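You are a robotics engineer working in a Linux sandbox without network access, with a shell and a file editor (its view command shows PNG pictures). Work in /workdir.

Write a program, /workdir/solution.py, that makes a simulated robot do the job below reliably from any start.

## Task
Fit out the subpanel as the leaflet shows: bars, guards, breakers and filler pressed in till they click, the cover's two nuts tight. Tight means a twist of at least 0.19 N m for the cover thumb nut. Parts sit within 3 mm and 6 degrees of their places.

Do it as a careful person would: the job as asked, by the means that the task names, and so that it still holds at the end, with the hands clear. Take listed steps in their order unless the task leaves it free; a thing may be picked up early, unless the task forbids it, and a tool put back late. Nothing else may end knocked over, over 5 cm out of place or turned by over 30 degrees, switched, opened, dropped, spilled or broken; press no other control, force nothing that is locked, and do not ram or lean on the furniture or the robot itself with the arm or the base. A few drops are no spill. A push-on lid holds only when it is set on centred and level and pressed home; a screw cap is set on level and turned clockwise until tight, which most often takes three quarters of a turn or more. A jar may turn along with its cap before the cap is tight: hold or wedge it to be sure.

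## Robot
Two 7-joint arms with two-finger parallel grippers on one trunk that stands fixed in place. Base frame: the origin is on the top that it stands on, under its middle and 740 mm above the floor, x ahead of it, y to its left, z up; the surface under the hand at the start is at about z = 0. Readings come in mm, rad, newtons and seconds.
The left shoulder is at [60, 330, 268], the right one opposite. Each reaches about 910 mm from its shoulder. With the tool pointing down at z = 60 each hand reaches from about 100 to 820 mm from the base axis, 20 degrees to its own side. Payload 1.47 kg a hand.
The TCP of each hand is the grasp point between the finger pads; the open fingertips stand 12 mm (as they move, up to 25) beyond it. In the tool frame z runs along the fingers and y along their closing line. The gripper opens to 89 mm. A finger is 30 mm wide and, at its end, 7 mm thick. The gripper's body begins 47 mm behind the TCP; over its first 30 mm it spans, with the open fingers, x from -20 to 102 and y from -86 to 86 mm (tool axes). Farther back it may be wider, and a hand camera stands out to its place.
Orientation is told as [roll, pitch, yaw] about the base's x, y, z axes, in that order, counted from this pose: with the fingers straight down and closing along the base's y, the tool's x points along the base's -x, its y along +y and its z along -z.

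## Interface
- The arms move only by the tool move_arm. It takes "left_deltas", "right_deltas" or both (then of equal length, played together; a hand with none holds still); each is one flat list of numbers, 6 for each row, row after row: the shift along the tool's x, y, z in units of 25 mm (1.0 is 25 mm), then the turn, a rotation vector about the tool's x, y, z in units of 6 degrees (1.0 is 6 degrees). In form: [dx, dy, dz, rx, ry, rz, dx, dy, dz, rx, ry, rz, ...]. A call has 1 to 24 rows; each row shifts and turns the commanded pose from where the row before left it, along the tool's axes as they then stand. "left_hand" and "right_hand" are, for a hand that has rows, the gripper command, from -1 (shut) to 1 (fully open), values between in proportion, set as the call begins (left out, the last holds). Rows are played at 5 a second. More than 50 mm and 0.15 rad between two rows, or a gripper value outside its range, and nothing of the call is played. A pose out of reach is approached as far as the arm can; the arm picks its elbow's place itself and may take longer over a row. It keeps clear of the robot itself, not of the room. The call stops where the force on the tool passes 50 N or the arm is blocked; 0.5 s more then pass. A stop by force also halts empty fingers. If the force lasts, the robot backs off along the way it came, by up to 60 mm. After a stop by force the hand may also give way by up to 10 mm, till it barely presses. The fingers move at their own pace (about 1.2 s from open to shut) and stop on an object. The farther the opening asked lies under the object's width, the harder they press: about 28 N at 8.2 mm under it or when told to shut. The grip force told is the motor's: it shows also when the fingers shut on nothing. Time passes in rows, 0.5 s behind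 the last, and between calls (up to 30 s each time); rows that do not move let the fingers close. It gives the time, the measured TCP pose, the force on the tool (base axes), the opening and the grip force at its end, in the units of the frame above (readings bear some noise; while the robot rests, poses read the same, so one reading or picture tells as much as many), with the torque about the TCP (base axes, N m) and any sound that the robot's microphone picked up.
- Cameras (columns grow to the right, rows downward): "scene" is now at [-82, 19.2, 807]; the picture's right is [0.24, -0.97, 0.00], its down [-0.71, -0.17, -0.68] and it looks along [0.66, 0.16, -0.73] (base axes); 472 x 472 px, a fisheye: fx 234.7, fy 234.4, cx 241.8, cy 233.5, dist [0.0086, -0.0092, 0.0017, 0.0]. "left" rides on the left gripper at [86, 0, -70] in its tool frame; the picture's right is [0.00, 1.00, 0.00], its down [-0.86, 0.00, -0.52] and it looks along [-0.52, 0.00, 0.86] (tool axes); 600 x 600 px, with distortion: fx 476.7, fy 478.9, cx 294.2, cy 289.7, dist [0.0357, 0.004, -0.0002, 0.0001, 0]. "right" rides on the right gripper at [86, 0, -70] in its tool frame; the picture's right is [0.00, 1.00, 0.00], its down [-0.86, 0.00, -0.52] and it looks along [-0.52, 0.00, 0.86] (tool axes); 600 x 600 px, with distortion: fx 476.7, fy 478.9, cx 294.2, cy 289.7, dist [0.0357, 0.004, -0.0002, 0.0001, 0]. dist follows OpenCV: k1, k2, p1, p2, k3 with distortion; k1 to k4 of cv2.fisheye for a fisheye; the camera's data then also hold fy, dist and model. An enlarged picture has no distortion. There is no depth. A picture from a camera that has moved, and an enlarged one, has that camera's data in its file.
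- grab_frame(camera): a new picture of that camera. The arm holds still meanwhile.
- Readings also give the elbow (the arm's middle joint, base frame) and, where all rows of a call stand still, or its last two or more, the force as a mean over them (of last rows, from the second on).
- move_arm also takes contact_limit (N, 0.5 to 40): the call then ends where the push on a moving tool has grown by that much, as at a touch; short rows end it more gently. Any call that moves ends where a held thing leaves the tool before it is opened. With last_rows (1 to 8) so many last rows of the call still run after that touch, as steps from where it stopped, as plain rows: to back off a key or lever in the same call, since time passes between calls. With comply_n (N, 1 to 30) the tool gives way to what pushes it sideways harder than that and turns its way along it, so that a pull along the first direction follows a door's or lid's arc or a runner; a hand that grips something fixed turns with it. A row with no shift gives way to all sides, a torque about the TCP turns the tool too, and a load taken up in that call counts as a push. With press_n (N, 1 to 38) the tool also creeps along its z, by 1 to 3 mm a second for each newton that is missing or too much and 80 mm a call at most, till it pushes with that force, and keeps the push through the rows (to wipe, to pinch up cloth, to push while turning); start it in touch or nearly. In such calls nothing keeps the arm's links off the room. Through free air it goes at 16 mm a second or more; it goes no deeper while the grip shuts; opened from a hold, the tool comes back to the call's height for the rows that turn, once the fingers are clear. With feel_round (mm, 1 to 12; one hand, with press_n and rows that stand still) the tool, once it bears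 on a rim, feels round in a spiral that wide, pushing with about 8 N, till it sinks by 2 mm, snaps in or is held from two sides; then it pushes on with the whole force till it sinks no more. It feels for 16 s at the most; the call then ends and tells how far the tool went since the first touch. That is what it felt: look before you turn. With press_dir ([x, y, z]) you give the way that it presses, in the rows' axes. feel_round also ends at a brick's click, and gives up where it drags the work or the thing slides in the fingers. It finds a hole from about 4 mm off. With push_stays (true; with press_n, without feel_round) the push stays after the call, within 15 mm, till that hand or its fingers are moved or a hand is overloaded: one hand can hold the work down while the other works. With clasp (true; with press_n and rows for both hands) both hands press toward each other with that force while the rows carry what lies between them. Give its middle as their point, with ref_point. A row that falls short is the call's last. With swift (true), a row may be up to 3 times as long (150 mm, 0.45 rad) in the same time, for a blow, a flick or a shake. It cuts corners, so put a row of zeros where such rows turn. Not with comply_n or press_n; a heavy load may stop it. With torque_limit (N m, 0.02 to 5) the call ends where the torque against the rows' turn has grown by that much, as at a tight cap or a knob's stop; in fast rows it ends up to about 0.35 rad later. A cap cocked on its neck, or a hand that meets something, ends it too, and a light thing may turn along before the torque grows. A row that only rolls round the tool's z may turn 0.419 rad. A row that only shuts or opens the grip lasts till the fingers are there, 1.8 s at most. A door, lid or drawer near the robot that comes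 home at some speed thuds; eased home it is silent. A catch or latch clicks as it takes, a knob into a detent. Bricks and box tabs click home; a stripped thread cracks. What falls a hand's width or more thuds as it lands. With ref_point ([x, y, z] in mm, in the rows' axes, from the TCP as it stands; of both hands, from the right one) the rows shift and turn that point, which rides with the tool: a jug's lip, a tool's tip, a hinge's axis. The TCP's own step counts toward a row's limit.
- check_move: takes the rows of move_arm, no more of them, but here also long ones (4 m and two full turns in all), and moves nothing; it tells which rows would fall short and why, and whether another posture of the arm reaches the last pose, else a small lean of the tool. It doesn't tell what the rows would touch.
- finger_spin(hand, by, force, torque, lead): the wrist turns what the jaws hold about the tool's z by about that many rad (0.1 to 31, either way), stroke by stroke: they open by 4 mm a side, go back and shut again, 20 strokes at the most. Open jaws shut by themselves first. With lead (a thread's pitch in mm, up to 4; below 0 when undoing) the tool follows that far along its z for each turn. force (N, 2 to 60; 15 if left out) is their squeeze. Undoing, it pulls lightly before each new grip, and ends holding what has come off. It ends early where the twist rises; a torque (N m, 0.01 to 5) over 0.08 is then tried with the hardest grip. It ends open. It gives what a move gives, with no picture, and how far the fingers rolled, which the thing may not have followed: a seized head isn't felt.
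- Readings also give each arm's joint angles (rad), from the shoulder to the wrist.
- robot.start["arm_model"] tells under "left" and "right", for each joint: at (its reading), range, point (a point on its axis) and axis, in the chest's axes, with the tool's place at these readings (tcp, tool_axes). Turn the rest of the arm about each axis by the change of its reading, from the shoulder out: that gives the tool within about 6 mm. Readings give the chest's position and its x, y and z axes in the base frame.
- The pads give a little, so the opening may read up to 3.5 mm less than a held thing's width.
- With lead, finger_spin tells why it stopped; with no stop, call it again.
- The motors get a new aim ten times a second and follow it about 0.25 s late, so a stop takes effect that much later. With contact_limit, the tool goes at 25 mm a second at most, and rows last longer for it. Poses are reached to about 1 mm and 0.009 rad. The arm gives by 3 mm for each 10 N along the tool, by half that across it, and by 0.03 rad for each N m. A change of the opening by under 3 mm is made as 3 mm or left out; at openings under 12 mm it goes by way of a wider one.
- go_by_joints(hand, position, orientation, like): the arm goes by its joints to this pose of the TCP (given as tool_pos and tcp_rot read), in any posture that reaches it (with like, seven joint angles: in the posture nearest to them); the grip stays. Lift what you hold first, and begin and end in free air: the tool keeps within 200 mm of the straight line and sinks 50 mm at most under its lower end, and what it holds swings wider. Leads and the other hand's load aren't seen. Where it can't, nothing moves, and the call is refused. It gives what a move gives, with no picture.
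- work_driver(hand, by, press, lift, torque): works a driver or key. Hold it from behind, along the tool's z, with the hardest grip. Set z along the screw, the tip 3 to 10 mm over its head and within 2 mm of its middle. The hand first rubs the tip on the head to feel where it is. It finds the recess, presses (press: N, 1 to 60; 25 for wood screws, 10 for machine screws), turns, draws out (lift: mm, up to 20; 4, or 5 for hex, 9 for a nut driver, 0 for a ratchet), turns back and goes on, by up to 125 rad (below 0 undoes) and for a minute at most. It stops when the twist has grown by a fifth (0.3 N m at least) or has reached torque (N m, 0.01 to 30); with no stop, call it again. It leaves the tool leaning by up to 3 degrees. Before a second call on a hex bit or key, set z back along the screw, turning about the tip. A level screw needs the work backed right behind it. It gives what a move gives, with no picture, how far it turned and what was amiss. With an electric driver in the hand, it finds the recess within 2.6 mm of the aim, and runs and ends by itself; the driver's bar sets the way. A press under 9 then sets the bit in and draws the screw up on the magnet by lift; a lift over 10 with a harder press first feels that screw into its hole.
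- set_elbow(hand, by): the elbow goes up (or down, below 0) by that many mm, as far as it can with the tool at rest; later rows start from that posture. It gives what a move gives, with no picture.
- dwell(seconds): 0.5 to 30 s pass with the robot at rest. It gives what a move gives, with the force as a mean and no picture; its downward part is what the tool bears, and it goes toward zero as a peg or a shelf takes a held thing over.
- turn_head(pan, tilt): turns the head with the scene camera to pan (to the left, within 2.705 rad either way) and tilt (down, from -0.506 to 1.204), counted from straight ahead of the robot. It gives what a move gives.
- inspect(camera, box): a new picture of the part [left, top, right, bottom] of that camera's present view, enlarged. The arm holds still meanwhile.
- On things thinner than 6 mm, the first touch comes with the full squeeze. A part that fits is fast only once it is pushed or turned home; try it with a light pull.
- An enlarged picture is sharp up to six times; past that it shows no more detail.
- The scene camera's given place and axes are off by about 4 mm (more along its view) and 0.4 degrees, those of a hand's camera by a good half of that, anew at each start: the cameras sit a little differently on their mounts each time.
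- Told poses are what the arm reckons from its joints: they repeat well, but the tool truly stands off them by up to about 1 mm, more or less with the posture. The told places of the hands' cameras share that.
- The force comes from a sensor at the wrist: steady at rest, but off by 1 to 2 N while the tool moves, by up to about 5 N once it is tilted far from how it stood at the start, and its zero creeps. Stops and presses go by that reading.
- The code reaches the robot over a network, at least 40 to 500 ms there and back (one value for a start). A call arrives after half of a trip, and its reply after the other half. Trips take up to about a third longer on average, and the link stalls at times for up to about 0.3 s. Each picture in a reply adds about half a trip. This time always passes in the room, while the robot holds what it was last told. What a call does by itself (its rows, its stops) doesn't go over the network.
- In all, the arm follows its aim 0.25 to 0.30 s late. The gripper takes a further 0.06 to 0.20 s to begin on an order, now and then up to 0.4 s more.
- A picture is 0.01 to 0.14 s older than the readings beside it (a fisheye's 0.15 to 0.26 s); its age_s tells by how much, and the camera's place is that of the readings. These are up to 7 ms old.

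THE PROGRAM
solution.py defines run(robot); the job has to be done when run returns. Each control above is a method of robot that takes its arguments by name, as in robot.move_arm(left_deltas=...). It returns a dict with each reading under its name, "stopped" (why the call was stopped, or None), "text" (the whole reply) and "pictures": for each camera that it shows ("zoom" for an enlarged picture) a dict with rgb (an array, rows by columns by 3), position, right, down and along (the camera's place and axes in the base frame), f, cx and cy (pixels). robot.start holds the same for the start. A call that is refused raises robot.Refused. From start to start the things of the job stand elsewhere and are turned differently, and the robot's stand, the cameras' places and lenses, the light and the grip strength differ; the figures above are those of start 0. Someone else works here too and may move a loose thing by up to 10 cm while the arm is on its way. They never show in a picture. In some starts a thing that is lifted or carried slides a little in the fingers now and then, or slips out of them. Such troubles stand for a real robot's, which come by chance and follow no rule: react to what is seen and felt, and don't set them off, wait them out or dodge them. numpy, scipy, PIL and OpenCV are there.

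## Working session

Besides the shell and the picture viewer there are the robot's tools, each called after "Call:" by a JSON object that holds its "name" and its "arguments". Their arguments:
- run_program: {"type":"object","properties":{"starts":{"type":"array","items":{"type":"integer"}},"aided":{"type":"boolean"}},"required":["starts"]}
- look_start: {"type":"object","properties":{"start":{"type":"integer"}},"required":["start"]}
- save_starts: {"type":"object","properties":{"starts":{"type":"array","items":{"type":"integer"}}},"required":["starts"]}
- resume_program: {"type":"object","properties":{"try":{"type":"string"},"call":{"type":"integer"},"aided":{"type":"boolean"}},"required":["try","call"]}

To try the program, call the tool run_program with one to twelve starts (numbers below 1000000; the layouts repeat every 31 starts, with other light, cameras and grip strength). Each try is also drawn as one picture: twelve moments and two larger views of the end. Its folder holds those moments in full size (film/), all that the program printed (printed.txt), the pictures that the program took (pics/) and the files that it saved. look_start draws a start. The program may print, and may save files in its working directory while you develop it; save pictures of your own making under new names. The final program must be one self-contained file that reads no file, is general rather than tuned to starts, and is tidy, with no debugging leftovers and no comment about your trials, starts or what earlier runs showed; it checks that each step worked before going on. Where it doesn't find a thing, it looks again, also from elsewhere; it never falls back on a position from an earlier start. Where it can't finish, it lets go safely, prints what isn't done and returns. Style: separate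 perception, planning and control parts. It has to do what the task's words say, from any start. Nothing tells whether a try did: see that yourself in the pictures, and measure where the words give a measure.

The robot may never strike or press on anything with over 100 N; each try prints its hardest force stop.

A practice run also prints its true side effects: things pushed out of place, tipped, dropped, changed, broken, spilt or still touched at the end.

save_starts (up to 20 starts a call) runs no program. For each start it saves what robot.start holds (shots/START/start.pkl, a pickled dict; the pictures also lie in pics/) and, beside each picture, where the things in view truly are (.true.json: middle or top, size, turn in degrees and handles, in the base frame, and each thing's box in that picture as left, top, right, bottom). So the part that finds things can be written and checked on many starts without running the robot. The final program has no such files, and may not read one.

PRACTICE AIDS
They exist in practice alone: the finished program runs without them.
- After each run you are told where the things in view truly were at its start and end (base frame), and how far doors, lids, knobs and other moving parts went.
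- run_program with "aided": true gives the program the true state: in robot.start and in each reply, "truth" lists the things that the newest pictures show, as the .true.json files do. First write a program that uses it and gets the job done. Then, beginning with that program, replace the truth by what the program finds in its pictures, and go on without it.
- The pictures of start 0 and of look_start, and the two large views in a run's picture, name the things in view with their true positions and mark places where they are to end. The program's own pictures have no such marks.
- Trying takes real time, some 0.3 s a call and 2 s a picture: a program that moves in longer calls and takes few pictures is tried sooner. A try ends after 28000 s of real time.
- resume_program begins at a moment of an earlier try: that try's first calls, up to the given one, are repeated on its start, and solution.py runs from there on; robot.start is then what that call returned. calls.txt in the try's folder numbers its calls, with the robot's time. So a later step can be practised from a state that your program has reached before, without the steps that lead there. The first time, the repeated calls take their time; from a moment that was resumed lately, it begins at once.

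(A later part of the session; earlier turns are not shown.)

```bash
cd /workdir; cat src/i_handling.py src/j_job.py
```

```text
# =============================================================================
# Handling: taking a part, setting it down, and fitting it
# =============================================================================


FORCES = (12, 22, 31, 39, 46)  # the steps by which a push grows till a part clicks
TIGHT = 0.26  # the twist for a nut, in N m: well over the 0.19 asked


class Handler:
    """Carries out one planned move of one thing."""

    def __init__(self, scout, thing, move):
        self.scout, self.body, self.world = scout, scout.body, scout.world
        self.thing, self.kind, self.move = thing, thing.kind, move
        self.arm = self.body.use(move.side)

    def pick(self):
        """Takes the thing; or leaves it and says no, if it lies otherwise than the plan supposed."""
        arm, thing, grip, opening = self.arm, self.thing, self.move.grip, self.move.opening
        tips = apply(thing.pose @ grip.tool, gripper_points(opening)[0])
        height = thing.corners[:, 2].max() + 10 - tips[:, 2].min()
        self.body.travel(arm, backed_off(thing.pose @ grip.tool, height) if not thing.on_mat else thing.pose @ grip.tool, opening)
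        arm.sink(backed_off(thing.pose @ grip.tool, height))
        seen = self.scout.confirm(arm, thing)
        if seen is None:
            return False
        above = backed_off(seen @ grip.tool, height)
        arm.line(above)
        arm.sink(seen @ grip.tool)
        arm.grip(max(0, grip.width - 12))
        if not self.holds(3 if self.kind is NUT else 2):
            arm.grip(opening)
            arm.line(above)
            self.body.planner.refused.append((arm.side, seen @ grip.tool))
            raise Setback("the fingers didn't shut on the part", thing.middle)
        self.world.things.remove(thing)
        self.body.load = Thing(self.kind, inverse(grip.tool))
        return True

    def holds(self, slack=4.5):
        return -slack < self.arm.width - self.move.grip.width < 2.5

    def hover(self, goal):
        """Brings the load just over all that is near its goal, and sees how it sits in the fingers.

        Gives the picture, the height, and how far the load has slid: infinite if it can't be made out.
        """
        arm, load = self.arm, self.body.load
        tool = goal @ inverse(load.pose)
        height = max(12, 6 - Relief(self.world).over(apply(tool, swept(load)), 6).min())
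        if norm(arm.aim[:2, 3] - tool[:2, 3]) > 15 or norm(rotvec(inverse(arm.aim) @ tool)) > 0.4:
            self.body.travel(arm, tool)
        arm.sink(raised(tool, height))
        if not self.holds():
            raise Setback("the part has left the fingers", arm.tool[:3, 3])
        view = self.scout.view(arm)
        for reach in (6, 15):
            held, match = fit_in_hand(view, self.kind, load.pose, reach)
            if match.support > 0.4:
                slide, load.pose = self.kind.gap(held, load.pose), held
                return view, height, slide
        return view, height, math.inf

    def let_go(self, opening, T):
        self.thing.pose, self.thing.revisions, self.body.load = T, 0, None
        self.world.things.append(self.thing)
        self.arm.grip(opening)

    def set_down(self, goal):
        arm = self.arm
        seen = self.hover(aloft(goal, self.move.grip))[2] < math.inf
        grip = Grip(inverse(self.body.load.pose), self.move.grip.width)
        tool = aloft(goal, grip) @ grip.tool
        if seen:
            arm.sink(raised(tool, 6))
        arm.touch(raised(tool, -3), 1.5, 3)
        self.let_go(self.move.opening, goal)
        arm.rise(15, step=5)

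    def put_back(self):
        """After a setback: gets the hand empty, with its load on the mat. Tells whether it was still held."""
        arm, planner, grip = self.arm, self.body.planner, self.move.grip
        goal = self.thing.pose if self.thing.on_mat else None
        for _ in range(5):
            arm.grip(max(0, grip.width - 12))
            if not self.holds():
                self.body.load = None
                return False
            if goal is not None:
                with contextlib.suppress(Setback):
                    self.set_down(goal)
                if not self.body.load:
                    return True
                planner.refused.append((arm.side, goal @ grip.tool))
            rest = self.kind.grounded(self.move.goal)
            goal = next(planner.places(arm.side, self.kind, rest, grip, self.move.opening, arm.tool[:3, 3], Relief(self.world)), None)
        with contextlib.suppress(Setback):
            arm.touch(raised(arm.aim, -arm.aim[2, 3]), 5, 4)
        self.let_go(self.move.opening, arm.tool @ self.body.load.pose)
        return True

    def fit(self, step):
        """Sets the load on its seat and makes it fast there."""
        arm, kind = self.arm, self.kind
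        aside = pose(1.5 * step.aside * self.world.box.pose[:3, 0])
        for miss in ((0, 0), (0, 0), (1.2, 0), (-1.2, 0), (0, 1.2), (0, -1.2)):
            seat, height = self.line_up()
            tool, short = shift(*miss) @ seat @ inverse(self.body.load.pose), self.shortfall()
            arm.settle(aside @ raised(tool, height))
            arm.clicked = False
            arm.touch(raised(tool, short or -3), 3, 10 if kind in BREAKERS + [FILLER, GUARD] else 4)
            if arm.tool[2, 3] - tool[2, 3] < short + (10 if kind is NUT else 4.5):
                self.make_fast(seat, short)
            if not self.body.load:
                break
            arm.rise(tool[2, 3] + height - arm.aim[2, 3], step=8)
        self.check_home()

    def finish(self):
        """Makes fast a part that already sits on its seat."""
        arm, goal = self.arm, self.move.goal
        if self.kind is COVER:
            return self.note(True)
        self.body.travel(arm, raised(goal @ self.move.grip.tool, 40), self.move.opening)
        arm.sink(raised(goal @ self.move.grip.tool, 40))
        seat = self.seat_in(self.scout.view(arm))
        if self.kind is NUT:
            arm.sink(raised(seat @ self.move.grip.tool, 6))
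            self.screw_down(seat)
        else:
            self.press_on_top(seat)
        self.check_home()

    def check_home(self):
        if self.thing.loose:
            raise Setback("the part doesn't go home", self.move.goal[:3, 3])

    def line_up(self):
        """Brings the load over its seat. Gives the seat's pose as this arm sees it, and the height."""
        view, height, slide = self.hover(self.move.goal)
        if slide > 6:
            view, height, slide = self.hover(self.move.goal)
        if slide == math.inf:
            raise Setback("the part can't be made out between the fingers")
        return self.seat_in(view), height

    def seat_in(self, view):
        """The seat's pose as a picture shows it. The cover has play on its studs, so it is no guide to them."""
        guides = [thing for thing in [self.world.box] + self.world.fitted if (self.kind, thing.kind) != (NUT, COVER)]
        return fit_box(view, guides, self.move.goal[:3, 3])[0] @ self.move.goal

    def shortfall(self):
        """How far over its seat a breaker has to be let go, where the fingers have no room beside its neighbours."""
        points = apply(self.move.goal @ inverse(self.body.load.pose), gripper_points(self.move.grip.width)[0])
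        points = points + np.arange(4, 40)[:, None, None] * Z
        clash = [thing.kind.shape.holds(apply(inverse(thing.pose), points), 0.5).any(1) for thing in self.world.fitted if thing.kind in BREAKERS]
        return 6 + np.nonzero(clash)[1].max() if self.kind in BREAKERS and np.any(clash) else 0

    def make_fast(self, seat, short):
        """Presses or screws the load home. A part that doesn't click is kept in the fingers where they can press it."""
        arm, kind = self.arm, self.kind
        if kind is NUT:
            self.let_go(self.move.grip.width + 8, self.move.goal)
            self.screw_down(seat)
        elif kind is COVER:
            self.release()
            self.note(self.scout.off_seat(arm, kind, seat) < 6)
        elif short or kind in BARS or kind is GUARD:  # bars and guards would slide in the fingers under the whole push
            if not short:
                arm.press(FORCES[:1])
            self.release(short)
            if self.thing.loose:
                self.press_on_top(seat)
        else:
            arm.press(FORCES)
            if arm.clicked:
                self.release()

    def note(self, home):
        if home and self.thing.loose:
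            self.thing.loose, self.thing.pose = False, self.move.goal
            self.world.fitted.append(self.thing)

    def release(self, short=0):
        self.let_go(self.move.grip.width + 6, self.move.goal)
        self.note(self.arm.clicked)
        self.arm.rise(22 + short, step=8)

    def press_on_top(self, seat):
        arm, corners = self.arm, self.kind.shape.corners
        spot = corners[corners[:, 2] > self.kind.shape.high[2] - 0.1].mean(0)
        top = hanging(apply(seat, spot + fingertip(0) * Z), heading(arm.aim[:, 0]))
        arm.grip(0)
        arm.line(raised(top, max(6, arm.aim[2, 3] - top[2, 3])))
        arm.touch(raised(top, -3), 2, 4)
        arm.press(FORCES)
        self.note(arm.clicked)
        arm.rise(15, step=8)

    def screw_down(self, seat):
        arm = self.arm
        arm.settle(hanging(apply(seat, (0, 0, 9.5 + fingertip(self.move.grip.width))), heading(arm.aim[:, 0])))
        rolled = 0.0
        for _ in range(6):
            rolled += arm.spin(31, force=15, torque=TIGHT, lead=1.0)
            if arm.stopped:
                break
        tight = "torque asked for" in arm.stopped
        if arm.width < self.move.grip.width + 6:
            arm.grip(self.move.grip.width + 10)
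        arm.rise(22, step=8)
        self.note(tight and self.scout.off_seat(arm, NUT, seat) < (5 if rolled > 25 else 2.5))

# =============================================================================
# The job: fetch each part, turn it upright where need be, and fit it
# =============================================================================


class Job:
    def __init__(self, robot):
        feet = [Thing(COLUMN, shift(*model["point"][0][:2]), False) for model in map(robot.start["arm_model"].get, ("left", "right"))]
        self.world = World(feet + [Thing(MAST, shift(), False)])
        self.planner = Planner(robot.start, self.world)
        self.body = Body(robot, self.planner)
        self.scout = Scout(self.body)
        self.todo = leaflet_steps()
        self.finishes = 0  # how often the present step's part was pressed or turned again where it sat

    def wanted(self):
        return Counter(step.kind for step in self.todo)

    def stock(self):
        """How many of the parts still wanted are known."""
        return Counter(thing.kind for thing in self.world.things if thing.loose) & self.wanted()

    def prepare(self):
        self.scout.survey()
        self.scout.calibrate(self.planner.handy_sides()[0])
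        self.scout.explore(lambda: self.stock() == self.wanted())

    def work(self):
        while self.todo:
            self.do(self.todo[0])
            self.todo.pop(0)

    def leave(self):
        """Takes the hands clear, and tells what isn't done."""
        for arm in self.body.arms.values():
            try:
                self.body.park(arm)
            except Setback as setback:
                print(f"The {arm.side} arm stays where it is: {setback}")
        for step in self.todo:
            print(f"Not done: {step.name}")

    def do(self, step):
        """Works at one step till its part is fast."""
        doubt, setbacks, stock, fitted = None, 0, self.stock(), len(self.world.fitted)
        self.planner.refused.clear()
        self.finishes = 0
        for _ in range(40):
            try:
                spot, doubt = doubt, None
                if spot is not None:
                    self.recover(spot, stock)
                stock = self.stock()
                if setbacks == 4:  # the right part may yet lie elsewhere
                    self.scout.explore(lambda: False)
                self.advance(step)
            except Setback as setback:
                print(f"{step.name}: {setback}")
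                doubt, setbacks = setback.where, setbacks + (4 if isinstance(setback, Lost) else 1)
            if len(self.world.fitted) > fitted:
                return
            if setbacks > 13:
                break
        raise Setback(f"giving up on the {step.name}")

    def recover(self, spot, stock):
        """Looks anew where something went amiss: for each missing part of the former stock, and at each whose pose is in doubt."""
        known = list(self.world.things)
        self.scout.review(spot)
        for kind in stock - self.stock():
            with contextlib.suppress(Lost):
                self.scout.search(kind, stock[kind], spot)
        for thing in list(self.world.things):
            if thing.loose and thing.kind in PARTS and (thing.doubted or thing.on_mat and thing not in known):
                thing.doubted = False
                self.scout.rummage(thing.kind, thing.middle, 25, thing)

    def advance(self, step):
        """Makes one move with the step's part."""
        self.scout.search(step.kind)
        handler = self.finisher(step)
        if handler:
            return handler.finish()
        thing, move = self.choose(step)
        self.scout.calibrate(move.side)
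        handler = Handler(self.scout, thing, move)
        try:
            if handler.pick():
                handler.fit(step) if move.final else handler.set_down(move.goal)
        except Setback as setback:
            thing.troubles, thing.doubted = thing.troubles + 1, setback.where is not None
            if isinstance(setback, Obstacle):
                self.planner.refused.append((move.side, (move.goal if self.body.load else thing.pose) @ move.grip.tool))
            where = handler.arm.tool[:3, 3]
            if self.body.load and not handler.put_back():
                raise Setback("the part slipped out of the fingers", where) from setback
            raise
        finally:
            if self.body.load:
                handler.put_back()

    def finisher(self, step):
        """A handler for the step's part if it sits loose on its seat already, or None."""
        seat = raised(self.world.box.pose @ step.seat, 3 if step.kind is NUT else 1)
        seated = [thing for thing in self.world.of_kind(step.kind) if step.kind.gap(thing.pose, seat) < 5.5]
        move = self.planner.finishing_move(step) if seated and self.finishes < 2 else None
        if not move:
            return None
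        self.finishes += 1
        return Handler(self.scout, seated[0], move)

    def choose(self, step):
        """The best planned move whose poses the robot can take, and the part that it moves."""
        def bother(thing):
            return thing.troubles // 2, thing.on_mat, step.kind.rest_of(thing.pose) > 0, norm(thing.middle - self.world.box.middle)
        things = sorted(self.world.of_kind(step.kind), key=bother)
        for _ in range(24):
            gc.collect()  # earlier plans leave large maps behind
            thing, move = next(self.planner.choices(things, step), (None, None))
            if not move:
                break
            arm = self.body.use(move.side)
            beyond = [T @ move.grip.tool for T in (thing.pose, aloft(move.goal, move.grip)) if not arm.can_take(T @ move.grip.tool)]
            if not beyond:
                return thing, move
            self.planner.refused += [(move.side, tool) for tool in beyond]
        self.planner.refused.clear()
        things[0].troubles += 1
        raise Setback("there is no way to take the part", things[0].middle)


def run(robot):
    job = Job(robot)
    try:
        job.prepare()
        job.work()
    except Exception as trouble:
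        print(f"Stopped: {trouble}")
    job.leave()
```

```bash
cd /workdir; cat dev/lib.py; cat dev/hook.py; cat dev/exp13.py; ls /tmp/mock22_2 | tail -5; grep -n -i "mast\|graz\|clash" /tmp/mock22_2/*.txt /tmp/mock22_2/*.log 2>/dev/null | head
```

```text
import glob,pickle,sys,os,time
sys.path.insert(0,'/workdir/dev')
def load_src(g,upto='z'):
    for f in sorted(glob.glob('/workdir/src/*.py')):
        if os.path.basename(f)[0]<=upto: exec(compile(open(f).read(),f,'exec'),g)
load_src(globals(),os.environ.get('UPTO','z'))
np.set_printoptions(precision=2,suppress=True,linewidth=200)
def pk(path): return pickle.load(open(path,'rb'))[0]
def overlay(view,items,scale=1,gamma=0.7,crop=None,img=None):
    """items: (shape, shape->camera pose[,colour])"""
    im=(255*(view.rgb/255.)**gamma).astype('uint8') if img is None else img
    im=cv2.resize(im,None,fx=scale,fy=scale,interpolation=cv2.INTER_CUBIC)
    for it in items:
        sh,T=it[:2]; col=it[2] if len(it)>2 else (0,255,255)
        i=sh.visible(inverse(T)[:3,3])
        i=i[~view.blocked(apply(view.pose@T,sh.middle[i]))]
        a=(view.pixels(apply(T,sh.middle[i]-0.55*sh.half[i]))+.5)*scale-.5; b=(view.pixels(apply(T,sh.middle[i]+0.55*sh.half[i]))+.5)*scale-.5
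        for p,q in zip(a,b):
            if max(abs(p).max(),abs(q).max())<2e4: cv2.line(im,tuple((p*16).astype(int)),tuple((q*16).astype(int)),col,1,cv2.LINE_AA,4)
    if crop is not None:
        x0,y0,x1,y1=[int(max(0,v*scale)) for v in crop]; im=im[y0:y1,x0:x1]
    return im
def sheet(ims,out='/tmp/m.png',cols=3,size=None):
    from PIL import Image
    size=size or max(max(i.shape[:2]) for i in ims)
    W=Image.new('RGB',(size*min(cols,len(ims)),size*((len(ims)+cols-1)//cols)))
    for k,a in enumerate(ims):
        if a.size==0: continue
        im=Image.fromarray(np.ascontiguousarray(a)); s=size/max(im.size)
        if abs(s-1)>1e-3: im=im.resize((max(1,int(im.size[0]*s)),max(1,int(im.size[1]*s))),Image.LANCZOS)
        W.paste(im,(size*(k%cols),size*(k//cols)))
    W.save(out)
def text(im,s,y=12):
    im=np.ascontiguousarray(im); cv2.putText(im,s,(3,y),0,0.42,(0,0,0),3); cv2.putText(im,s,(3,y),0,0.42,(255,255,0),1); return im
def edge_offsets(match,shape,names=None,minn=3):
    """per model edge, the 3d displacement which the pictures ask for"""
    rows={}
    for e,(view,sh,place) in zip(match.edges,match.terms):
        if sh is not shape or not len(e.at): continue
        T=place(match.x); J=np.stack([(e.moved(T@pose(a*0.01))-e.moved(T))*100 for a in np.eye(3)],1)
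        like=e.likeness(e.moved(T),0.5); k=like.argmax(1)
        for i in range(len(k)):
            if like[i,k[i]]>0.1: rows.setdefault(int(sh.edge[e.index[i],0]),[]).append((J[i],e.offset[i,k[i]]-e.moved(T)[i],1/(0.1+e.pixel[i])))
    for n,r in sorted(rows.items()):
        if len(r)<minn: continue
        J=np.array([a[0] for a in r]);o=np.array([a[1] for a in r]);w=np.array([a[2] for a in r])
        ww=w.copy()
        for _ in range(8):
            d=np.linalg.solve((J*ww[:,None]**2).T@J+np.eye(3)*1.0,(J*ww[:,None]**2).T@o); ww=w/np.sqrt(1+((J@d-o)/0.15)**2)
        m=shape.edge[:,0]==n; mid=shape.middle[m].mean(0); ax=np.abs(shape.half[m][0]).argmax()
        print('xyz'[ax],'mid',mid,'len %.0f'%(2*norm(shape.half[m]).sum()),'n',len(r),'d',d,'rms %.2f'%np.median(np.abs(J@d-o)))
KINDS={k.name:k for k in PARTS+[BOX,COVER,LEAFLET,COLUMN,MAST]}
def load_state(path):
    d=pickle.load(open(path,'rb')); w=World([Thing(KINDS[n],T,l) for n,T,l,_ in d['things']]); w.fitted=[t for t,e in zip(w.things,d['things']) if e[3]]; w.box=[t for t in w.things if t.kind is BOX][0]
    w.clear,w.strange,w.table=[np.unpackbits(m).reshape(w.clear.shape)>0 for m in d['maps']]; w.mats=d['mats']; w.inland=widen(w.table,-8)>0
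    P=Planner(d['start'],w); P.refused=d['refused']; return w,P,leaflet_steps()[-d['todo']:],d
def draw_world(w):
    im=np.zeros(w.clear.shape+(3,),np.uint8); im[w.table]=(70,70,70); im[w.clear]=(60,120,60); im[w.strange]=(255,0,0)
    for th in w.things:
        for so in th.kind.shape.solids: stamp(im,apply(th.pose,so),(255,255,0) if th.loose else (150,150,255))
    return im[::-1,::-1].copy()
def load_view(path):
    d=pickle.load(open(path,'rb')); T=d['told']
    v=View(dict(rgb=cv2.imdecode(d['png'],1),f=d['f'],cx=d['centre'][0],cy=d['centre'][1],right=T[:3,0],down=T[:3,1],along=T[:3,2],position=T[:3,3]),d['camera'],inverse(T)@d['pose'])
    v.blockers=[(finger_shape(round(d['width'])),v.tool)]+[(KINDS[n].shape,T) for n,T,l in d['things'] if not l]
    return v,d
def lean(T): return math.degrees(math.atan2(T[2,0],-T[2,2]))
def crop_on(v,kind,T,margin=8,items=None,size=400):
    px=v.project(apply(T,kind.shape.corners)); c=(px.min(0)+px.max(0))/2; h=(px.max(0)-px.min(0)).max()/2+margin
    return overlay(v,[(kind.shape,inverse(v.pose)@T)] if items is None else items,size/2/h,crop=(*(c-h),*(c+h)))
def dump_pose(v,d): return d['T'] if 'T' in d else v.tool@d['held']
import json
def run_of(i): return sorted(glob.glob(f'/workdir/runs/02[356]_start{i}'))[-1]
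def pic_views(run,n=None):
    out=[]
    for f in sorted(glob.glob(run+'/pics/*_zoom.json'))[:n]:
        j=json.load(open(f)); j['rgb']=cv2.imread(f[:-5]+'.png')[...,::-1].copy(); v=View(j); v.blockers=[(finger_shape(89),v.tool),(COLUMN.shape,shift(60,330)),(COLUMN.shape,shift(60,-330)),(MAST.shape,shift())]; out.append(v)
    return out
def truth_of(i):
    out={}
    for f in glob.glob(f'/workdir/shots/{i}/pics/*.true.json'):
        t=json.load(open(f))
        for o in (t['things'] if isinstance(t,dict) else t): out[o['name'],tuple(o['centre'])]=o
    return list(out.values())

# ---------------- development hooks (never in the final file)
import pickle,time,base64,zlib,os
np.set_printoptions(precision=2,suppress=True,linewidth=200)
_log=open('log.txt','w'); _G=dict(n=0,clock=0,truth={},t0=time.time(),job=None)
def LOG(*a): print(f"[{_G['n']} {_G['clock']:.0f}s {time.time()-_G['t0']:.0f}]",*a,file=_log,flush=True)
def SAY(*a): LOG(*a); _print(*a)
_print=print
def print(*a,**k):
    if 'file' not in k: LOG('PRINT',*a)
    _print(*a,**k)
def six(T): return np.append(T[:3,3],rotvec(T)/DEG)
class Spy:
    def __init__(s,r): s._r=r; s.start=r.start; s.Refused=r.Refused
    def __getattr__(s,name):
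        f=getattr(s._r,name)
        def g(**k):
            _G['n']+=1
            if time.time()-_G['t0']>LIMIT: raise TimeUp()
            t0=time.time()
            try: rep=f(**k)
            except s._r.Refused as e: LOG('  REFUSED',name,str(e)[:150],{a:np.array(v) for a,v in k.items() if a in('position','like')},[a.joints for a in _G['job'].body.arms.values() if a.side==k.get('hand')]); raise
            e=_G.setdefault('T',{}).setdefault(name,[0,0]); e[0]+=1; e[1]+=time.time()-t0
            _G['clock']=rep.get('clock',_G['clock'])
            t=rep.get('truth')
            if t:
                _G['truth']=t['things'] if isinstance(t,dict) else t
                _G.setdefault('all',{}).update({(o['name'],tuple(o['centre'])):o for o in _G['truth']})
            side=k.get('hand') or ('left' if 'left_deltas' in k else 'right')
            if name=='check_move':
                if 'every row' not in rep['text'] and 'another posture' not in rep['text']: LOG('  check',rep['text'][:200].replace('\n',' '))
            elif name!='inspect':
                extra={a:v for a,v in rep.items() if not a.startswith(('left_','right_','chest','head','stop')) and 'joints allow' not in a and a not in('text','pictures','truth','clock','arm_model') and v is not None}
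                opts={a:v for a,v in k.items() if not a.endswith('deltas') and a not in('hand','position','orientation','like','press_dir')}
                if opts or extra or rep['stopped'] or norm(np.array(rep[side+'_ft_force']))>6:
                    LOG('  ',name,side[0],{a:round(v,2) if isinstance(v,float) else v for a,v in opts.items()},'p',np.array(rep[side+'_tool_pos']),'F',np.array(rep[side+'_ft_force']),'M',np.array(rep[side+'_torque']),'w',rep[side+'_width'],extra or '',(rep['stopped'] or '')[:90])
            return rep
        return g
def draw_match(tag,match):
    views=list({id(t[0]):t[0] for t in match.terms}.values())
    for j,v in enumerate(views):
        im=cv2.resize((255*(v.rgb/255.)**0.65).astype('uint8'),None,fx=1.5,fy=1.5,interpolation=cv2.INTER_CUBIC)
        for (view,sh,place),e,fit in zip(match.terms,match.edges,getattr(match,'fits',[])):
            if view is not v: continue
            T=place(match.x); i=e.index
            a=(v.pixels(apply(T,sh.middle[i]-0.4*sh.half[i]))+.5)*1.5-.5; b=(v.pixels(apply(T,sh.middle[i]+0.4*sh.half[i]))+.5)*1.5-.5
            for p,q,f in zip(a,b,fit): cv2.line(im,tuple((p*16).astype(int)),tuple((q*16).astype(int)),(0,255,255) if f>0.4 else (255,60,200),1,cv2.LINE_AA,4)
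        cv2.imwrite(f"o{_G['n']:04d}_{tag}{j or ''}.jpg",im[...,::-1],[1,80])
def keep(tag,view,**k):
    pickle.dump(dict(png=cv2.imencode('.png',view.rgb)[1],f=view.f,centre=view.centre,told=view.told,pose=view.pose,camera=view.camera,
        things=[(t.kind.name,t.pose,t.loose) for t in _G['job'].world.things],width=_G['job'].body.arms[view.camera].width,truth=_G['truth'],**k),open(f"k{_G['n']:04d}_{tag}.pkl",'wb'))
def wrapf(name,after,owner=None):
    f=getattr(owner,name) if owner else globals()[name]
    def g(*a,**k):
        r=f(*a,**k); after(r,*a,**k); return r
    if owner: setattr(owner,name,g)
    else: globals()[name]=g
def _hand(r,view,kind,held,reach):
    LOG(' in hand',kind.name,six(shift(z=-15)@r[0]@inverse(held)@shift(z=15)),'sup %.2f seen %.0f'%(r[1].support,r[1].seen),r[1].doubt[:3]); draw_match('hand',r[1]); keep('hand',view,kind=kind.name,held=held)
wrapf('fit_in_hand',_hand)
def _box(r,view,things,about): LOG(' box fit',r[1].x*[1,1,1,1e3,1e3,1e3],'sup %.2f seen %.0f'%(r[1].support,r[1].seen)); draw_match('box',r[1])
wrapf('fit_box',_box)
def _cal(r,views,things): LOG(' calib',r[2].x*[1,1,1e3,1,1,1,1e3,1e3,1e3],'sup %.2f'%r[2].support,len(views),r[2].doubt[:6]); draw_match('cal',r[2])
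wrapf('calibrate',_cal)
def _lying(r,view,kind,T,reach):
    LOG(' pregrasp',kind.name,reach,'merit %.2f'%r[0],'moved',(r[1]-T)[:3,3],'%.1f'%kind.gap(r[1],T))
    if _G.get('pre')!=_G['n']: _G['pre']=_G['n']; draw_match('pre',_G['near']); keep('pre',view,kind=kind.name,T=T)
wrapf('fit_near',lambda r,*a:_G.update(near=r[1]))
wrapf('fit_lying',_lying)
def _rum(r,s,sup=()):
    for T in sup: LOG(' VET moved %.1f'%s.kind.gap(T,r[1]),'rest',s.kind.rest_of(T),'>',s.kind.rest_of(r[1]))
    LOG(' RUMMAGE',s.kind.name,'merit %.2f'%r[0],apply(r[1],s.kind.middle),'up',r[1][2,:3],[(o['name'],o['centre'],o['tilt']) for o in _G['truth'] if norm(np.array(o['centre'])-apply(r[1],s.kind.middle))<40])
    s.rate(r[1],1); draw_match('rum',_G['near'])
    for k,v in enumerate(s.views): keep(f'rum{k}',v,kind=s.kind.name,T=r[1])
wrapf('best',_rum,Rummage)
wrapf('search',lambda r,s,kind,count=1,spot=None:spot is None or LOG(' searched',kind.name,count,spot),Scout)
def _id(r,finder,at,kinds,*a,**k):
    LOG(' identify',r and '%.2f %s rest %d'%(r[0],r[1].kind.name,r[1].kind.rest_of(r[1].pose)),finder.view.ground(at,10)[:2]); keep('id',finder.view,at=at,mat=finder.mat,found=r and (r[0],r[1].kind.name,r[1].pose))
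wrapf('identify',_id,Finder)
def _rv(r,s,point): LOG(' reviewed',point,[(t.kind.name,t.kind.rest_of(t.pose),t.middle) for t in s.world.things if t.loose and norm(t.middle-point)<200],[(o['name'],o['centre'],o['tilt']) for o in _G['truth'] if norm(np.array(o['centre'])-point)<200])
wrapf('review',_rv,Scout)
def _loc(r,s,arm,kind,seat): LOG(' off seat',kind.name,'%.1f'%r,'sup %.2f'%_G['near'].support); draw_match('seat',_G['near'])
wrapf('off_seat',_loc,Scout)
_fin=Handler.finish
def finish(s): LOG('FINISH',s.kind.name); return _fin(s)
Handler.finish=finish
def _cf(r,s,arm,thing):
    if r is None: LOG(' REPLAN',thing.kind.name)
wrapf('confirm',_cf,Scout)
def _lean(T): return math.degrees(math.atan2(T[2,0],-T[2,2]))
_pick=Handler.pick
def pick(s):
    thing,m=s.thing,s.move
    LOG('MOVE',thing.kind.name,m.side,'from',thing.middle,'r%d'%thing.kind.rest_of(thing.pose),'final' if m.final else 'rest %d'%thing.kind.rest_of(m.goal),'lean %.0f>%.0f w %.0f/%.0f'%(_lean(thing.pose@m.grip.tool),_lean(m.goal@m.grip.tool),m.grip.width,m.opening),'to',m.goal[:3,3]); return _pick(s)
Handler.pick=pick
_touch=Arm.touch
def touch(s,goal,step,force):
    r=_touch(s,goal,step,force); LOG(' TOUCH',r,(s.tool-goal)[:3,3],s.clicked); return r
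Arm.touch=touch
wrapf('shortfall',lambda r,s:r and LOG(' SHORT',r),Handler)
_arr=Arm._check_arrival
def arr(s,goal,*a):
    e=s.tool[:3,3]-goal[:3,3]; _G.setdefault('E',[]).append((_G['n'],*e,*rotvec(pose(rotation=s.tool[:3,:3]@goal[:3,:3].T))/DEG))
    if norm(e)>2: LOG('  MISS',e,'F',s.force,s.text[:300].replace('\n',' | ') if norm(e)>6 else '')
    return _arr(s,goal,*a)
Arm._check_arrival=arr
def _route(r,s,side,tool,joints,goal,width,load=None,*a):
    if r and load:
        qs=[s.arms[side].solve(r.lift,joints,14,False)[0][0]]+[q for _,q in r.waypoints]; P=s.arms[side].forward(np.vstack([np.linspace(a,b,8) for a,b in zip(qs,qs[1:])]))[0]
        LOG(' CARRY',load.kind.name,'low %.0f'%apply_each(P,apply(load.pose,load.kind.shape.corners))[...,2].min(1).max(),'len %.0f'%norm(np.diff(P[:,:3,3],axis=0)).sum(),'direct %.0f'%norm((goal-tool)[:2,3]),len(r.waypoints))
wrapf('route',_route,Planner)
KINDS={k.name:k for k in PARTS+[BOX,COVER,LEAFLET,COLUMN,MAST]}
def state(job,robot):
    w=job.world
    return dict(things=[(t.kind.name,t.pose,t.loose,t in w.fitted) for t in w.things],maps=[np.packbits(m) for m in(w.clear,w.strange,w.table)],mats=w.mats,todo=len(job.todo),refused=job.planner.refused,
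        arms={k:(a.mount,a.calibrated,a.aim) for k,a in job.body.arms.items()},start={k:v for k,v in robot.start.items() if k in('arm_model','chest position')},n=_G['n'])
def restore(job,d):
    w=job.world; w.things[:]=[Thing(KINDS[n],T,l) for n,T,l,_ in d['things']]; w.fitted=[t for t,e in zip(w.things,d['things']) if e[3]]; w.box=[t for t in w.things if t.kind is BOX][0]
    w.clear,w.strange,w.table=[np.unpackbits(m).reshape(w.clear.shape)>0 for m in d['maps']]; w.inland=widen(w.table,-8)>0; w.mats=d['mats']; job.todo=job.todo[len(job.todo)-d['todo']:]; job.planner.refused=d['refused']
    if hasattr(job,'body'):
        for k,a in job.body.arms.items(): a.mount,a.calibrated,aim=d['arms'][k]; a.aim=aim if norm(aim[:3,3]-a.tool[:3,3])<3 else a.tool
_adv=Job.advance
def advance(s,step,*a):
    LOG('STEP',step.name); pickle.dump(state(s,_G['robot']),open(f"s{_G['n']:04d}.pkl",'wb')); return _adv(s,step,*a)
Job.advance=advance
RESUME=None
import traceback
class TimeUp(BaseException): pass
def work(s):
    _G['failed']=[]
    while s.todo and len(_G['failed'])<2:
        try: s.do(s.todo[0])
        except Exception as e:
            print('FAILED',s.todo[0].name,repr(e)[:200]); LOG(traceback.format_exc()); _G['failed'].append(s.todo[0].name)
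            if s.body.load: return
        s.todo.pop(0)
Job.work=work
LIMIT=8000
def run(robot):
    d=RESUME and pickle.loads(zlib.decompress(base64.b64decode(RESUME)))
    robot=_G['robot']=Spy(robot)
    if d: robot.start={**robot.start,**d['start']}; _G['n']=d['n']
    job=_G['job']=Job(robot)
    try:
        if d: restore(job,d)
        else: job.prepare(); LOG('FOUND',Counter(t.kind.name for t in job.world.things if t.loose))
        job.work()
    except Setback as e: print('Stopped:',e)
    except TimeUp: print('TIME UP')
    finally:
        if job.world.box: pickle.dump(state(job,robot),open('end.pkl','wb'))
        global LIMIT; LIMIT+=200
        try: job.leave()
        except TimeUp: pass
        np.save('E.npy',np.array(_G.get('E',[]))); LOG('END',{k:(v[0],round(v[1]/v[0],1)) for k,v in _G.get('T',{}).items()},'cpu %.0f'%time.process_time(),'rss',__import__('resource').getrusage(0).ru_maxrss//1024); _print('left',len(job.todo),'failed',_G.get('failed'),'calls',_G['n'],'clock',_G['clock'],'real %.0f'%(time.time()-_G['t0']))

# one forced drop over the box in some runs; the job then goes on as it would
_lineup=Handler.line_up; _rng=np.random.default_rng(int.from_bytes(os.urandom(2),'big'))
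_G['dropat']=int(_rng.integers(14)) if _rng.random()<0.7 else -1
def line_up(s):
    job=_G['job']; k=14-len(job.todo)
    if k!=_G['dropat']: return _lineup(s)
    _G['dropat']=-1
    arm=s.arm; load=s.body.load; goal=s.move.goal; box=job.world.box.pose
    off=box[:3,3]-goal[:3,3]; off[2]=0
    m=apply(goal,s.kind.middle); P=pose(m+off*_rng.uniform(0,0.7)+np.append(_rng.normal(0,12,2),0))@flat(0,0,_rng.normal(0,0.35 if s.kind is not COVER else 0.12))@pose(-m)@goal
    tool=P@inverse(load.pose); tool=tool@turn(Y,_rng.normal(0,0.15))
    low=apply(tool@load.pose,s.kind.shape.corners)[:,2].min(); tool=raised(tool,(_rng.uniform(70,100) if k<5 else _rng.uniform(103,115))-low)
    s.body.travel(arm,tool); arm.line(tool,5,8); arm.grip(89); arm._play([[0]*6]*8)
    SAY('FORCED DROP',s.kind.name,tool[:3,3])
    raise Setback('forced drop',arm.tool[:3,3])
Handler.line_up=line_up
s0579.pkl
s0607.pkl
s0636.pkl
s0659.pkl
s0679.pkl
/tmp/mock22_2/log.txt:63:[130 145s 31] MOCK HIT gripper on mast 30.0 [  -7.32 -175.39  458.4 ] UNGUARDED
/tmp/mock22_2/log.txt:68:[131 149s 34] MOCK HIT gripper on mast 30.0 [  -7.32 -175.39  458.4 ] UNGUARDED
/tmp/mock22_2/log.txt:72:[132 152s 35] MOCK HIT gripper on mast 30.0 [  -7.32 -175.39  458.4 ] UNGUARDED
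/tmp/mock22_2/log.txt:76:[133 156s 35] MOCK HIT gripper on mast 30.0 [  -7.32 -175.39  458.4 ] UNGUARDED
/tmp/mock22_2/log.txt:80:[134 160s 36] MOCK HIT gripper on mast 30.0 [  -7.32 -175.39  458.4 ] UNGUARDED
/tmp/mock22_2/log.txt:84:[135 163s 37] MOCK HIT gripper on mast 30.0 [  -7.32 -175.39  458.4 ] UNGUARDED
/tmp/mock22_2/log.txt:88:[136 167s 37] MOCK HIT gripper on mast 30.0 [  -7.32 -175.39  458.4 ] UNGUARDED
/tmp/mock22_2/log.txt:92:[137 171s 39] MOCK HIT gripper on mast 30.0 [  -7.32 -175.39  458.4 ] UNGUARDED
/tmp/mock22_2/log.txt:96:[138 174s 39] MOCK HIT gripper on mast 30.0 [  -7.32 -175.39  458.4 ] UNGUARDED
/tmp/mock22_2/log.txt:100:[139 178s 40] MOCK HIT gripper on mast 30.0 [  -7.32 -175.39  458.4 ] UNGUARDED
```

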